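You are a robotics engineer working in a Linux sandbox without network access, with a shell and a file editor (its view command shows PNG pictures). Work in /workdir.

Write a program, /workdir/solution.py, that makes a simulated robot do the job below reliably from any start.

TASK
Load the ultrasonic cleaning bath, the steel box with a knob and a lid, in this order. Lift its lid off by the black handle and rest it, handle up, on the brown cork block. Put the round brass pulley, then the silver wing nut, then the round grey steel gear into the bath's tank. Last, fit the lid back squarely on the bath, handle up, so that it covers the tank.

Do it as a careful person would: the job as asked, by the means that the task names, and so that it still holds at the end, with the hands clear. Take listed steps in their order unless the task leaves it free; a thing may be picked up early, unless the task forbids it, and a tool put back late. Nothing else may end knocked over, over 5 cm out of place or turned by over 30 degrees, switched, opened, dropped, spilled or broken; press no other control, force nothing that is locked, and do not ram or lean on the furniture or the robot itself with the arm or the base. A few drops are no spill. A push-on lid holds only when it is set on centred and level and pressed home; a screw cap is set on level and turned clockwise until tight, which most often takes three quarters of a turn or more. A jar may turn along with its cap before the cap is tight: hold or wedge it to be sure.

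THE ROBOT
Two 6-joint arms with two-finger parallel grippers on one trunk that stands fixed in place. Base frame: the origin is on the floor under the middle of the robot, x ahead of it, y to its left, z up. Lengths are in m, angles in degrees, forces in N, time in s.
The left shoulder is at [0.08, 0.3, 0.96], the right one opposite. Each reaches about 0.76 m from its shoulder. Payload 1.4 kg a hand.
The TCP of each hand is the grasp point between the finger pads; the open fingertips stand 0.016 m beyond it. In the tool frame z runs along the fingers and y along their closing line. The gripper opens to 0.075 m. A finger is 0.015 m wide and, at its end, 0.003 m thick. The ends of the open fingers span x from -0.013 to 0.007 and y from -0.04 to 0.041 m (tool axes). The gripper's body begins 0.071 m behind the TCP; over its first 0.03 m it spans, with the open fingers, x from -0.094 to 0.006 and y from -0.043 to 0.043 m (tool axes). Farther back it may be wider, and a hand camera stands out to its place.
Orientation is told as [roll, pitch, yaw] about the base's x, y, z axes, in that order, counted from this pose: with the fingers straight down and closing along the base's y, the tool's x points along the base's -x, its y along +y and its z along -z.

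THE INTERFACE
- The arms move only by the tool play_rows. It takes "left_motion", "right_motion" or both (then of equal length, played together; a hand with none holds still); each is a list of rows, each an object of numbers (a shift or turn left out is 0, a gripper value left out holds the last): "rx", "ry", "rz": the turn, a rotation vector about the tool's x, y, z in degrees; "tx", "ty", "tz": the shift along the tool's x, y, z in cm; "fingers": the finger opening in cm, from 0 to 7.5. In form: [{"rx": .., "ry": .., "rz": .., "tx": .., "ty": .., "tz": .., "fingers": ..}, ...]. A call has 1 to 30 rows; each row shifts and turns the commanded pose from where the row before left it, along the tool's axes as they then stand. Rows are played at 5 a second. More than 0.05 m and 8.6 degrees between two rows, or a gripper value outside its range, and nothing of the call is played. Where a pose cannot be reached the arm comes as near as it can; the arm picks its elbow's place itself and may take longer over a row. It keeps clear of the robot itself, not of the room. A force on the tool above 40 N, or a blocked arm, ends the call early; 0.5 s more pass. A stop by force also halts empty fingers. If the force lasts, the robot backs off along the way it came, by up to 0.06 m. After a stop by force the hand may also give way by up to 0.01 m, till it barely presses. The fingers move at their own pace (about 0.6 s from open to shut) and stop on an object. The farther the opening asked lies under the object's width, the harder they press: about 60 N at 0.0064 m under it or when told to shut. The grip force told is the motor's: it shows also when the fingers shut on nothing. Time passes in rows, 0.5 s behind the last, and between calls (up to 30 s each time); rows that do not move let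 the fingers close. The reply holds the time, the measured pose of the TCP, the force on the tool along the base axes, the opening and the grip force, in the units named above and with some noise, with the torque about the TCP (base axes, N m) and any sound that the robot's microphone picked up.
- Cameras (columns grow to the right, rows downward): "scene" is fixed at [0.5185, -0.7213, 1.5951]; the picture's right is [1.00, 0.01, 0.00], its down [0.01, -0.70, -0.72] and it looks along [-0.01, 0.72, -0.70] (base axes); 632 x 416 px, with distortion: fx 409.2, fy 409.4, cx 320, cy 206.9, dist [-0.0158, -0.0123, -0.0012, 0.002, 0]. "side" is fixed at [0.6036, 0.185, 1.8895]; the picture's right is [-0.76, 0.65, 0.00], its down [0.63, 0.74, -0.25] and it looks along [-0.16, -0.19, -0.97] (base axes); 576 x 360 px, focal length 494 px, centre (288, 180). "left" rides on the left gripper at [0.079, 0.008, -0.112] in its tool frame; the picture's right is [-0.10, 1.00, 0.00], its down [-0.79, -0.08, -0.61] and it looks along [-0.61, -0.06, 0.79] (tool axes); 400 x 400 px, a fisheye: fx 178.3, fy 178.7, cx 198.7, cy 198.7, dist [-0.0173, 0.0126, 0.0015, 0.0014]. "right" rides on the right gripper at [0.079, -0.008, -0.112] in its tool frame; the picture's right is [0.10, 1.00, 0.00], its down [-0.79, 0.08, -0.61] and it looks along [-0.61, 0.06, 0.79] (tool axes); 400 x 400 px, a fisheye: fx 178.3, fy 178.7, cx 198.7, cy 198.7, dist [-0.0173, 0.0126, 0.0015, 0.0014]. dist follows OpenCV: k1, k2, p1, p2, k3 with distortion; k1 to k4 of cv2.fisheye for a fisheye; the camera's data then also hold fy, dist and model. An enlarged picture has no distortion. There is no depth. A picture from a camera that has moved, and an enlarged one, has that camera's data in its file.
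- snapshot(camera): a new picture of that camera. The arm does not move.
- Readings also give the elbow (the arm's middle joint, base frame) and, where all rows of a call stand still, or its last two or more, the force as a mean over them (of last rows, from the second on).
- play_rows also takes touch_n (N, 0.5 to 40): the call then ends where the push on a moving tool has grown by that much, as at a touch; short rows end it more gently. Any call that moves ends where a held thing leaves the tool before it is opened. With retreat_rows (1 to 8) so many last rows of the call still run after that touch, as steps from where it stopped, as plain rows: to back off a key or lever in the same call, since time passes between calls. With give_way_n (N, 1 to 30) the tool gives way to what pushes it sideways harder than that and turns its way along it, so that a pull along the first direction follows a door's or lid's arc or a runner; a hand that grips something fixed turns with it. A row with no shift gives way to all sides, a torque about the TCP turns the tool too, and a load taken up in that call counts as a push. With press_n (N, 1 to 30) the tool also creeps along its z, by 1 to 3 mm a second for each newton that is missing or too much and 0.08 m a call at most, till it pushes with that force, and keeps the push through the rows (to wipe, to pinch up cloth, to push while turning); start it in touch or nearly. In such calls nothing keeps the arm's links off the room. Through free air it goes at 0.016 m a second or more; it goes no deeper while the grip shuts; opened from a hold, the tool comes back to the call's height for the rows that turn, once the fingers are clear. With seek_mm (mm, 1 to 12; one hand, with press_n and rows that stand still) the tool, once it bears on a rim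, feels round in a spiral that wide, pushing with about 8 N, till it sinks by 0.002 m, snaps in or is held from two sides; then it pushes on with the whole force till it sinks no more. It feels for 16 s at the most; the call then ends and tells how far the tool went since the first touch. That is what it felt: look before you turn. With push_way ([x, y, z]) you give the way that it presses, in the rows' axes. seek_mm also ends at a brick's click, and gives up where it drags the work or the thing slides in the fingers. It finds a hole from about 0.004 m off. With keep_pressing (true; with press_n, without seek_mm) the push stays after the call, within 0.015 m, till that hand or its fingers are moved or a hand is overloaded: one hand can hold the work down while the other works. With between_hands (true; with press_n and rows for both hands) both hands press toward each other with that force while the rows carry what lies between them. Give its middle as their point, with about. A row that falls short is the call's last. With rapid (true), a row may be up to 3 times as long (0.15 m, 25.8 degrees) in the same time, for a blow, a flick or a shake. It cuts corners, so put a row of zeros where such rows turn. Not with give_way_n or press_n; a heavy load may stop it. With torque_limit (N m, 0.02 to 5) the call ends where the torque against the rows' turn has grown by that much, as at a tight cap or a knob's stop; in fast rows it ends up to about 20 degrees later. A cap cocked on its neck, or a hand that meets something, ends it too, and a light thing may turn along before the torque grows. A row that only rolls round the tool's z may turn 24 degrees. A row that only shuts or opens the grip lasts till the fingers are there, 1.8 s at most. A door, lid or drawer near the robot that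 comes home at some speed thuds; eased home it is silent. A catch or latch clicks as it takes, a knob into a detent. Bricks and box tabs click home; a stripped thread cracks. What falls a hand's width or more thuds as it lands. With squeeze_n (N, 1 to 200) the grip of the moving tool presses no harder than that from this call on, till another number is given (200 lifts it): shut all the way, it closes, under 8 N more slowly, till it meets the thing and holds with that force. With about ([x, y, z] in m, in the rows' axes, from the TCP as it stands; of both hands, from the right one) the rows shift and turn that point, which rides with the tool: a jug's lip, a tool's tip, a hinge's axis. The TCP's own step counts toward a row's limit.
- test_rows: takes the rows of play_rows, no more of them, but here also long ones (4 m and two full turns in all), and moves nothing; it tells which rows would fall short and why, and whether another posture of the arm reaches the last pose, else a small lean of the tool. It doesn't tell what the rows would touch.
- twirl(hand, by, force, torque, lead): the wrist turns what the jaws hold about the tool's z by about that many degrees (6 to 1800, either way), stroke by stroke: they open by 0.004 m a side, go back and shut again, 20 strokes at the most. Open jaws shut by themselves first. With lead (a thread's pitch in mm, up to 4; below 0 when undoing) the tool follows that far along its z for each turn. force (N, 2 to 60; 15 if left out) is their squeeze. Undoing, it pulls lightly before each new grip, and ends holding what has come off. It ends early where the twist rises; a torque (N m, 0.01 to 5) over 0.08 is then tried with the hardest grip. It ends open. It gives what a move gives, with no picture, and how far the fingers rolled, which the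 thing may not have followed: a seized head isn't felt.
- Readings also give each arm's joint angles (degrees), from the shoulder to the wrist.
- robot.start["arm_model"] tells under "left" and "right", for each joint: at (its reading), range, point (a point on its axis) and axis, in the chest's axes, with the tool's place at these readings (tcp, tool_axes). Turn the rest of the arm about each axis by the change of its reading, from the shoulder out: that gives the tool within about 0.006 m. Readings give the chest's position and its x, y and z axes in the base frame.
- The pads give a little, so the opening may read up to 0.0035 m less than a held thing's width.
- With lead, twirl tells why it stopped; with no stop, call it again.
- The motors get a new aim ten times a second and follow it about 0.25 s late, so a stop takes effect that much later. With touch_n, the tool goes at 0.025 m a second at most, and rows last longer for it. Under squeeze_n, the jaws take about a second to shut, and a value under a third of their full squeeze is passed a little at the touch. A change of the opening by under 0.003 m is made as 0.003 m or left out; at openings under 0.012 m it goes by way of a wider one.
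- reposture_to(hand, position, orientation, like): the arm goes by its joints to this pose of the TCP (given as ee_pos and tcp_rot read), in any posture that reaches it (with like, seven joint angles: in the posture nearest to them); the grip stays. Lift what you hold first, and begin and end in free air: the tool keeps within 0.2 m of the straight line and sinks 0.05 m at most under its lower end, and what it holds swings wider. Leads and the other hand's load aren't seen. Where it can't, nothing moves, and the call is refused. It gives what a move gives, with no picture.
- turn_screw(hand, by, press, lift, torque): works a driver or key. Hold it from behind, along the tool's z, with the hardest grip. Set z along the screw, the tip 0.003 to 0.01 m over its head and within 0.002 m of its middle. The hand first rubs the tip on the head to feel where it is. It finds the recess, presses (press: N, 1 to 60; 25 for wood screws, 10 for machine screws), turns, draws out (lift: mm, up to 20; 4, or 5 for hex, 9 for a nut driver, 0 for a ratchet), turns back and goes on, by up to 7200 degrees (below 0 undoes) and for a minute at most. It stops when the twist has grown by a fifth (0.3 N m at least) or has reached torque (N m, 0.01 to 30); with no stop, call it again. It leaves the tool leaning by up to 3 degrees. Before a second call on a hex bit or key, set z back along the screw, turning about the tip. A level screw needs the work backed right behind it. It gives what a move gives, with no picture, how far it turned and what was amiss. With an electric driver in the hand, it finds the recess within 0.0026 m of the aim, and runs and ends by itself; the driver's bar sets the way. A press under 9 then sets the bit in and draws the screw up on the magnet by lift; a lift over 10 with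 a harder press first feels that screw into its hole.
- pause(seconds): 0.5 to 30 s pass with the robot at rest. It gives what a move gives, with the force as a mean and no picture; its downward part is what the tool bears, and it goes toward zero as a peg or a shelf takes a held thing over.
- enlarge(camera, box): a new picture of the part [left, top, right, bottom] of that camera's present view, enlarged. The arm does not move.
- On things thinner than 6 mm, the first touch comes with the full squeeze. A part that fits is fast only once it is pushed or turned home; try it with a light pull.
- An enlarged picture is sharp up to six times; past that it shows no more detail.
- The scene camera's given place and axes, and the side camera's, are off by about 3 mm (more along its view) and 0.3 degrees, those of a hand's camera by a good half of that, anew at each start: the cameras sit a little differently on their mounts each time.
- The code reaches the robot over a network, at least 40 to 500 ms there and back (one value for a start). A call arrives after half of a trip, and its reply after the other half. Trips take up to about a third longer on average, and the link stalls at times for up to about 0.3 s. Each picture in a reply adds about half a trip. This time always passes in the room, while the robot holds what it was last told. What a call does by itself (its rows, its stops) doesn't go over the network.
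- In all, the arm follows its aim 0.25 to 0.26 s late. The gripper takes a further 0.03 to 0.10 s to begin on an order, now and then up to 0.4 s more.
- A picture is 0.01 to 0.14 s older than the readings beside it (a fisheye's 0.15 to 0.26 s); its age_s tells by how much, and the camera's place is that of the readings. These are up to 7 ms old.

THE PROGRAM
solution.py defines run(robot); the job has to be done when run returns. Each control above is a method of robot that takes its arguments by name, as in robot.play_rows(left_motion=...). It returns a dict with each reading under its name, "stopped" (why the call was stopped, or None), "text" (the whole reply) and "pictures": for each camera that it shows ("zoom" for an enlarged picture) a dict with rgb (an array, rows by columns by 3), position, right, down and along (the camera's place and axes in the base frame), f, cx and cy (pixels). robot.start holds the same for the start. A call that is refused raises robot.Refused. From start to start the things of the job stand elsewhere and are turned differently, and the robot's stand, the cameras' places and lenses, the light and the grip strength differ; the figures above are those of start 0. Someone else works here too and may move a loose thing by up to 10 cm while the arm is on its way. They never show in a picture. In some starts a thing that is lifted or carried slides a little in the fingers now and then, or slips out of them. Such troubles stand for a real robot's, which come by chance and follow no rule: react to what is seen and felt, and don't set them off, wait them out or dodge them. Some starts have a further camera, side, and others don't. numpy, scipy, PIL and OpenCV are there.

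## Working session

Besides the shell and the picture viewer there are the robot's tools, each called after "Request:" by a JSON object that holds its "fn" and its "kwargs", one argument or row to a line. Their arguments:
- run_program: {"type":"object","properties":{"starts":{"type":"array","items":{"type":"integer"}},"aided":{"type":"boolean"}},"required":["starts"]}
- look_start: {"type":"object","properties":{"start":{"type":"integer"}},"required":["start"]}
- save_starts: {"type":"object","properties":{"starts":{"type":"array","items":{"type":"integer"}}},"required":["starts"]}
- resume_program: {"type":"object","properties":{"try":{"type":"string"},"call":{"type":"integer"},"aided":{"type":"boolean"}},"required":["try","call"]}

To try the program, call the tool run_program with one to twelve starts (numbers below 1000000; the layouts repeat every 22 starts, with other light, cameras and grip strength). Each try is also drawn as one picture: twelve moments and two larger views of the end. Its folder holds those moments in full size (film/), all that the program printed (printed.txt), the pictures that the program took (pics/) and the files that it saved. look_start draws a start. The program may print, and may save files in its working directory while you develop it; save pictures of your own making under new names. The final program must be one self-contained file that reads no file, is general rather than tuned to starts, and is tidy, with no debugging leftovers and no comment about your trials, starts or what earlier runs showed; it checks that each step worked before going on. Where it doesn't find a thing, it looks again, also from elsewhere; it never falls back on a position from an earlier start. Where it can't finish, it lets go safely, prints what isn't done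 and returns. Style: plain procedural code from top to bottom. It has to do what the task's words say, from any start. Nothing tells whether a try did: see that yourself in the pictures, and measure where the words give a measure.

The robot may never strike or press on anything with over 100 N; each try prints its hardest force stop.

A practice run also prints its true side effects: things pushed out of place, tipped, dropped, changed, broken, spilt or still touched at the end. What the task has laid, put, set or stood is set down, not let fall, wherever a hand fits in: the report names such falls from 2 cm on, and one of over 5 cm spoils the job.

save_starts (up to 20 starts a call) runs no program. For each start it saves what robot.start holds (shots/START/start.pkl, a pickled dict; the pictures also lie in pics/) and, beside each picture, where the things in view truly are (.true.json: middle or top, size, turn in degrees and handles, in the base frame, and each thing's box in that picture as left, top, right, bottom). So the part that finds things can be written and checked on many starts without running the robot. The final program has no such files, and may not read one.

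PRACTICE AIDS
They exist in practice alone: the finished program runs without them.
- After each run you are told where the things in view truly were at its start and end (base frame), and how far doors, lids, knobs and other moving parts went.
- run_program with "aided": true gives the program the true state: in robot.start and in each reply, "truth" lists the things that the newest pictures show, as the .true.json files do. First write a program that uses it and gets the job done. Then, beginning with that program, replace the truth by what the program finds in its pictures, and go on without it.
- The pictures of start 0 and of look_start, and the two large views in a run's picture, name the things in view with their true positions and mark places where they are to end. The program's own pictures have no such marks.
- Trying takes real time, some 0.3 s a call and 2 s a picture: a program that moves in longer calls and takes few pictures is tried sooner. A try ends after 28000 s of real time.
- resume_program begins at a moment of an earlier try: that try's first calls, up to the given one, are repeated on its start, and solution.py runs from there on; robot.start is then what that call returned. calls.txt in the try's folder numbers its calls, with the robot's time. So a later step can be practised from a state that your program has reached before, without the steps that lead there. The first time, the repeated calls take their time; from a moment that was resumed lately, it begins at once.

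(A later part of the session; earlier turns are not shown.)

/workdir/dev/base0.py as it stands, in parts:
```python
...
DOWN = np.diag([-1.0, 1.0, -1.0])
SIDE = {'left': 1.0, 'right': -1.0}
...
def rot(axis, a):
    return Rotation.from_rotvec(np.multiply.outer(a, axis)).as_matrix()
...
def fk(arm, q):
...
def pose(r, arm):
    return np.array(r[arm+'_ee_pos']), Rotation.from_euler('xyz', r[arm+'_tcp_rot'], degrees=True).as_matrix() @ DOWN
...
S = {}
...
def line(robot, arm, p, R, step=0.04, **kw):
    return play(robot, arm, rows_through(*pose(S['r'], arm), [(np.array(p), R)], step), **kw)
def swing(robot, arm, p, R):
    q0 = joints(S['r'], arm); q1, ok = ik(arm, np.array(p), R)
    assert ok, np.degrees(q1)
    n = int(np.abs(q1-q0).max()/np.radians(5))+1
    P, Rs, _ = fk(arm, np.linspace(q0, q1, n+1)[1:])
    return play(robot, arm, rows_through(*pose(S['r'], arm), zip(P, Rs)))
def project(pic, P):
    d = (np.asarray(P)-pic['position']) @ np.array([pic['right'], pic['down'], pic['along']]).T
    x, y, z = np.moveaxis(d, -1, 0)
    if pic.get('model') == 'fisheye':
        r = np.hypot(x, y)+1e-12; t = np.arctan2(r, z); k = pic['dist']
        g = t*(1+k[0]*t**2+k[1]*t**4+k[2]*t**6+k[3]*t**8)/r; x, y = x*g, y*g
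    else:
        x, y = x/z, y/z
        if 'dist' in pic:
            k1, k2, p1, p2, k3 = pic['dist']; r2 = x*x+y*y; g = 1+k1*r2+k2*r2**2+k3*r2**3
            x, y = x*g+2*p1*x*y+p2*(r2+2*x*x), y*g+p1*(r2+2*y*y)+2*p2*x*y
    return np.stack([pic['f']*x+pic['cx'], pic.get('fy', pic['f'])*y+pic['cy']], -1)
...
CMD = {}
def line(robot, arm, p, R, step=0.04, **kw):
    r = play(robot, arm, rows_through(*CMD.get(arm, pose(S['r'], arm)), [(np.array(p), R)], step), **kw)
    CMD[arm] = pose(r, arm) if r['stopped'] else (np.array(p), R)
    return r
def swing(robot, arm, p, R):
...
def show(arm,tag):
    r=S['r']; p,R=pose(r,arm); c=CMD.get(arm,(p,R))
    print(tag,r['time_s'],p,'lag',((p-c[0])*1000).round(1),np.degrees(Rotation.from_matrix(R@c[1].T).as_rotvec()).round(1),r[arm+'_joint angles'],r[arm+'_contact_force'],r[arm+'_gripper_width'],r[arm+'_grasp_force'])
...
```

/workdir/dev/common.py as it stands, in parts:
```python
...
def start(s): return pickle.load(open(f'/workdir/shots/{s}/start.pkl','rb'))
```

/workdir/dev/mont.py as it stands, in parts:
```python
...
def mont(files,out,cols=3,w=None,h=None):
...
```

View /workdir/dev/o.jpg

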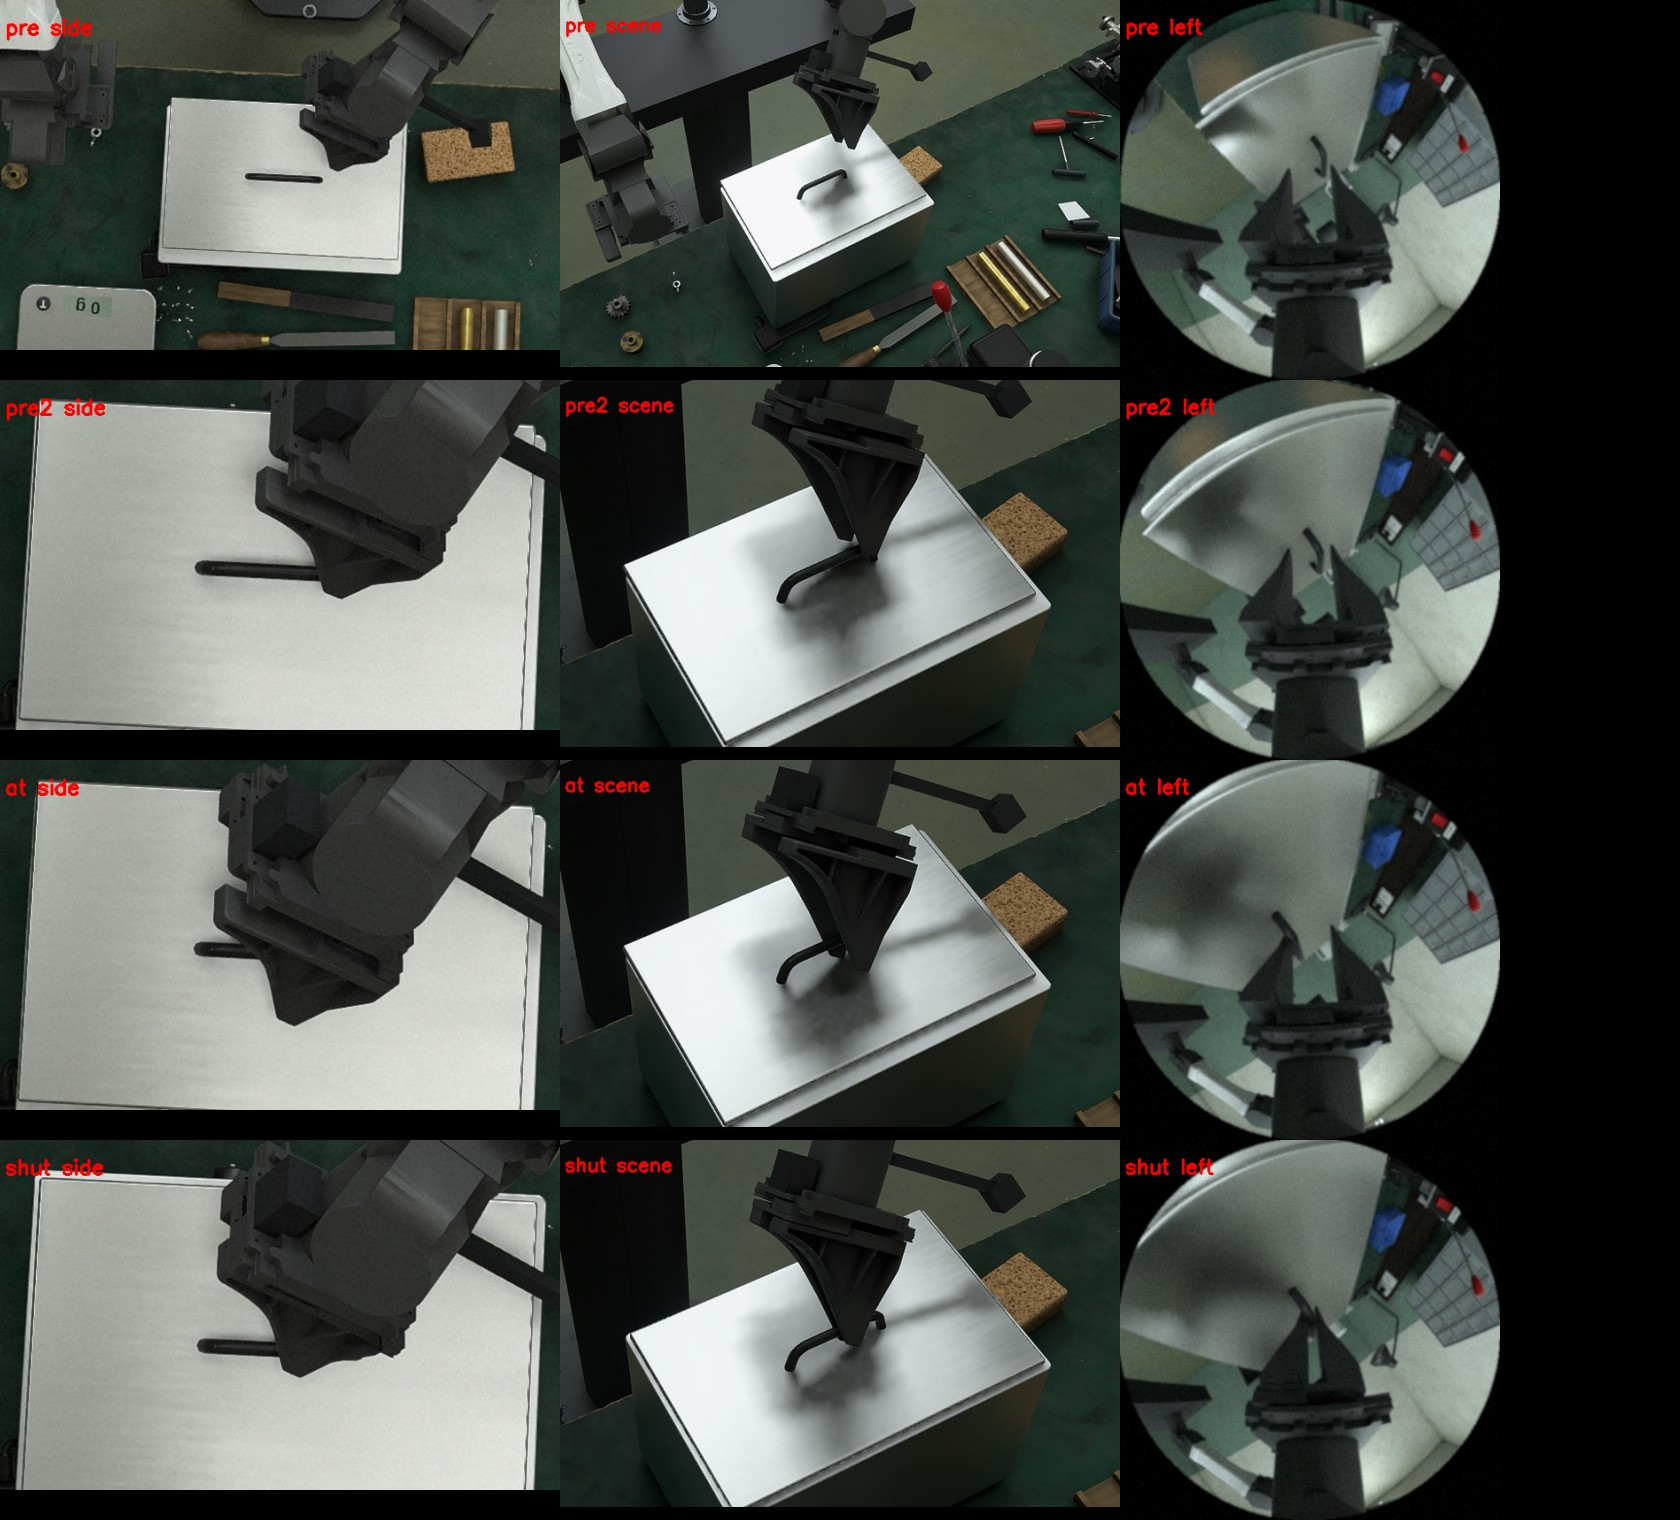

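View /workdir/dev/o2.jpg

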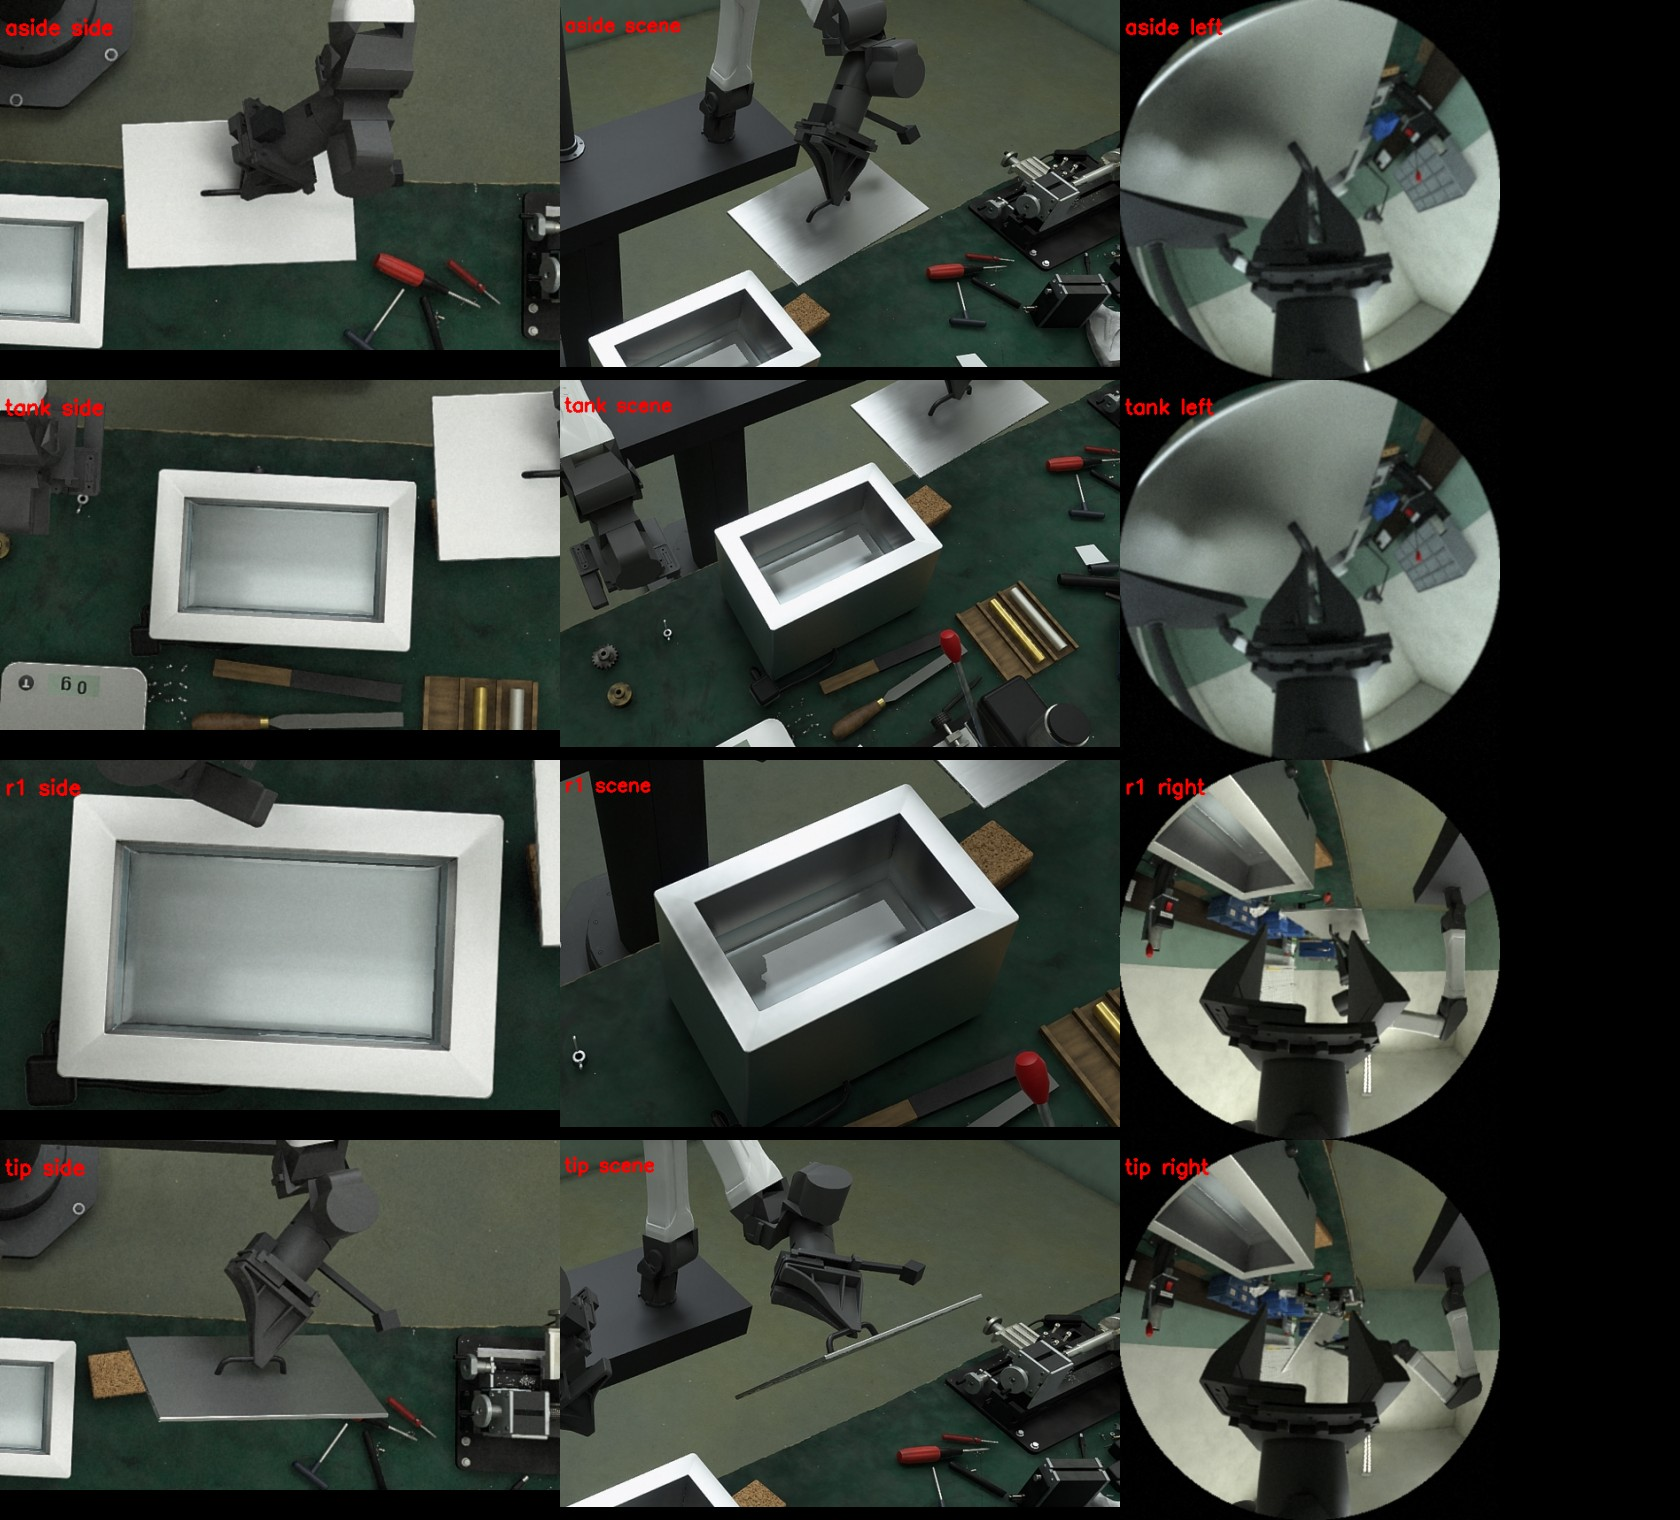

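```bash
cd /workdir; python3 - <<'E'
import sys; sys.path.insert(0,'dev')
from base0 import *; from mont import mont
log=pickle.load(open('runs/006_start3/log.pkl','rb'))
ims=[]
for tag,cam,z,t,r in log:
    if tag=='r1' and cam in('side','scene'):
        n=3000
        a=np.arange(-0.16,0.16,1/n); b=np.arange(-0.11,0.11,1/n)
        A,B=np.meshgrid(a,b)
        P=np.stack([0.552+B,-0.04+A,0.96+0*A],-1)
        uv=project(z,P).astype(np.float32)
        im=cv2.remap(z['rgb'][:,:,::-1],uv[...,0],uv[...,1],cv2.INTER_CUBIC)
        for v in np.arange(-0.16,0.16,0.02):
            x=int((v+0.16)*n); im[::4,x]=(0,255,255); cv2.putText(im,'%d'%round(v*100),(x+2,655),0,0.5,(0,0,255),2)
        for v in np.arange(-0.10,0.11,0.02):
            y=int((v+0.11)*n); im[y,::4]=(0,255,255); cv2.putText(im,'%d'%round(v*100),(2,y-2),0,0.5,(0,0,255),2)
        ims.append(im); print(z['position'])
        im=cv2.resize(z['rgb'][:,:,::-1],None,fx=1.5,fy=1.5,interpolation=cv2.INTER_CUBIC)
        ims.append(im)
mont(ims,'dev/o.jpg',2)
E
```

```text
[ 0.5477 -0.0427  2.2798]
[ 0.9589 -0.3457  1.7093]
```

View /workdir/dev/o.jpg

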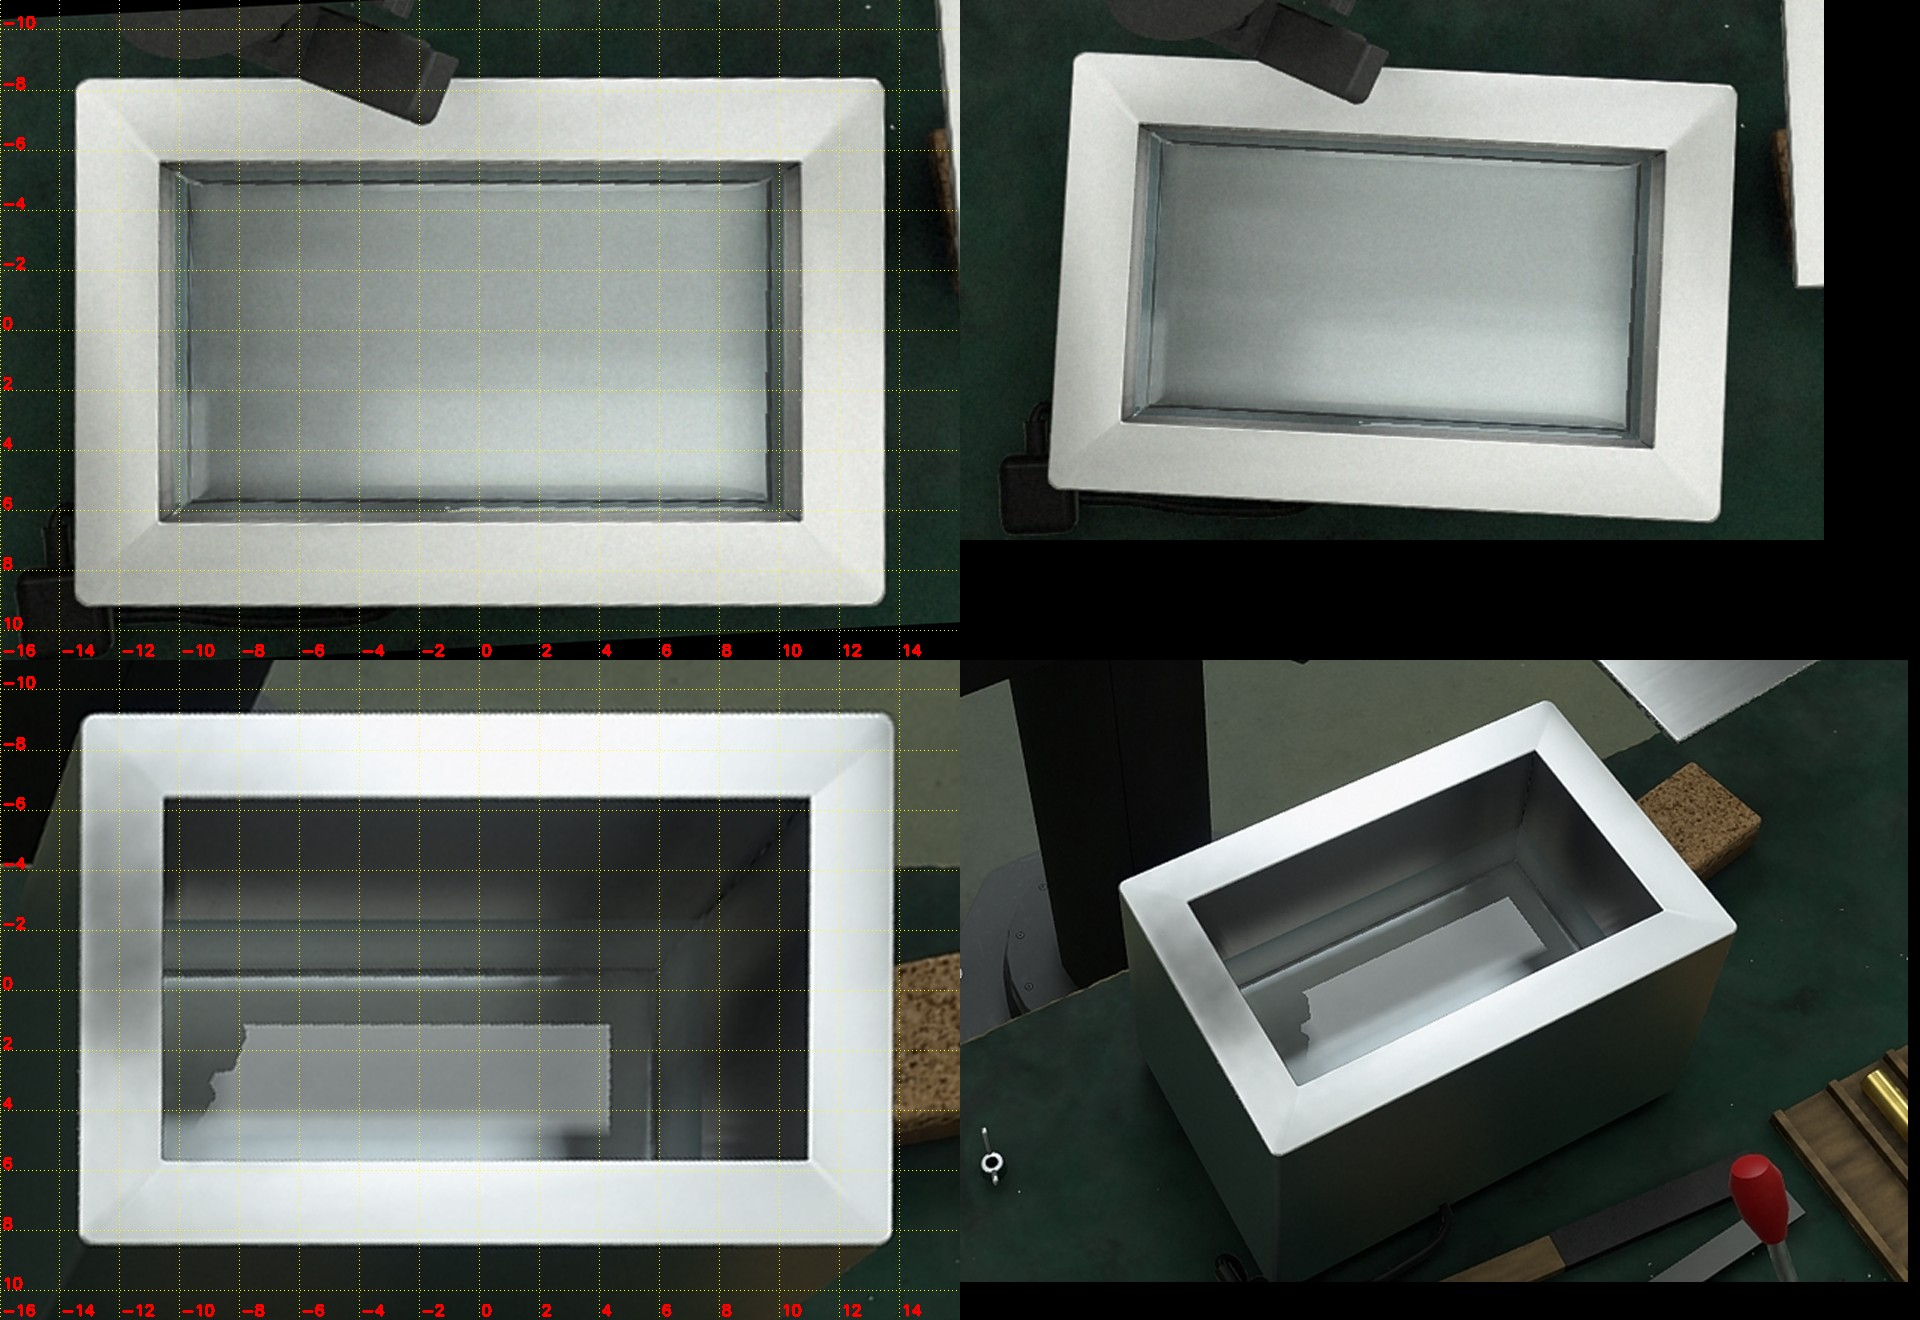

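```bash
cd /workdir; cat >> dev/base0.py <<'E'
BENCH=0.78
def strip(corners, closed=True, gap=0.009):
    c=np.array(corners,float); ends=np.roll(c,-1,0) if closed else c[1:]
    return np.vstack([np.linspace(a,b,int(np.linalg.norm(b-a)/gap)+2) for a,b in zip(c,ends)])
def hand_balls(w):
    parts=[]
    for s in (-1,1):
        a,b,c=s*w/2,s*(w/2+0.003),s*(w/2+0.027)
        parts+= [strip([(0.008,c,-0.05),(0.004,b,0.016),(-0.012,b,0.016),(-0.05,s*(w/2+0.017),-0.028),(-0.09,c,-0.046)]),
                 strip([(0.008,a,-0.05),(0.004,a,0.016),(-0.012,a,0.016),(-0.05,a,-0.028),(-0.094,a,-0.046)],False)]
    y=max(0.047,w/2+0.025)
    for z,y in ((-0.057,y),(-0.08,0.045)):
        parts.append(strip([(0.008,y,z),(-0.096,y,z),(-0.096,-y,z),(0.008,-y,z)]))
    pts=np.vstack(parts); balls=[np.c_[pts,np.zeros(len(pts))]]
    balls+=[strip([(-0.044,0,-0.1,0.031),(-0.044,0,-0.17,0.032)],False,0.015),strip([(-0.01,0,-0.117,0.008),(0.08,0,-0.117,0.012)],False),[(0.086,0,-0.118,0.022),(-0.082,0,-0.088,0.018)]]
    return np.vstack(balls)
def body(arm,q,w):
    p,R,(sh,el,wr,kn,Rw)=fk(arm,q); hb=hand_balls(w)
    hand=p[...,None,:]+hb[:,:3]@np.swapaxes(R,-1,-2)
    t=np.linspace(0,1,7)[:,None]
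    links=np.concatenate([sh[...,None,:]+t[2:]*(el-sh)[...,None,:],el[...,None,:]+t*(wr-el)[...,None,:],(kn+Rw@(0.06*X))[...,None,:]],-2)
    return np.concatenate([hand,links],-2),np.r_[hb[:,3],np.full(12,0.05),0.042]
def box_gap(P,box):
    c,yaw,half=box
    d=np.abs((P-c)@rot(Z,yaw))-half
    return np.linalg.norm(np.maximum(d,0),axis=-1)+np.minimum(d.max(-1),0)
def clearance(arm,q,w,boxes):
    P,r=body(arm,q,w)
    return np.min([(box_gap(P,b)-r).min(-1) for b in boxes],0)
TRUNK=(np.array([0,0,0.5]),0,np.array([0.125,0.45,0.42]))
def slab(top): return (np.array([1.2,0,top-0.5]),0,np.array([1.0,2,0.5]))
E
cat dev/base0.py > solution.py; cat >> solution.py <<'E'
def run(robot):
    S['r']=robot.start; log=[]; rng=np.random.default_rng(int(robot.start['pictures']['scene']['position'][0]*1e4)%1000)
    T={t['name']:t for t in robot.start['truth']}
    b=T['ultrasonic bath']; c=np.array(b['centre']); yaw=np.radians(b['yaw'])
    boxes=[(c+[0,0,0.015],yaw,np.array([0.135,0.1,0.105])),slab(0.81),TRUNK,(np.array([c[0]+0.45,0,1]),0,np.array([0.3,2,0.5])),(np.array([0.6,c[1]+0.9,0.8]),0,np.array([0.3,0.3,0.15])),(np.array([0.7,c[1]-0.85,0.8]),0,np.array([0.3,0.3,0.15]))]
    for arm in ('left','right'):
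        r=robot.snapshot(camera=arm); log.append((arm,r['pictures'][arm],S['r']))
        p,R=pose(S['r'],arm)
        if p[2]<0.95: line(robot,arm,[min(p[0],0.33),p[1],0.97],DOWN)
        swing(robot,arm,*fk(arm,np.radians([-30,-20,110,60,90,0]))[:2])
    for arm in ('left','right'):
        s=SIDE[arm]
        q=np.radians(rng.uniform([-20,-30,30,-60,40,-100],[70,70,130,85,140,100],(40000,6)))
        p,R,_=fk(arm,q); cam=p+R@[0.079,0,-0.112]; d=np.einsum('nji,nj->ni',R,c+[0,0,0.09]-cam); dist=np.linalg.norm(d,axis=1); d/=dist[:,None]
        ok=(d@[-0.2,0,0.98]>0.8)&(dist<0.42)&(cam[:,2]>1.03)&(R[:,2,2]<-0.35)&(p[:,1]*s>-0.1)
        q=q[ok]; q=q[clearance(arm,q,0.075,boxes)>0.04]
        home=np.radians([-30,-20,110,60,90,0]); cur=home; n=0
        for g in list(q):
            if clearance(arm,np.linspace(cur,g,15),0.075,boxes).min()<0.035 or clearance(arm,np.linspace(home,g,15),0.075,boxes).min()<0.035: continue
            swing(robot,arm,*fk(arm,g)[:2]); S['r']=robot.pause(seconds=0.5); show(arm,'view'); cur=g
            r=robot.snapshot(camera=arm); log.append((arm,r['pictures'][arm],S['r'],CMD[arm])); n+=1
            if n==14: break
        swing(robot,arm,*fk(arm,home)[:2])
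    pickle.dump((T,log),open('log.pkl','wb'))
E
```

```text
(no output)
```

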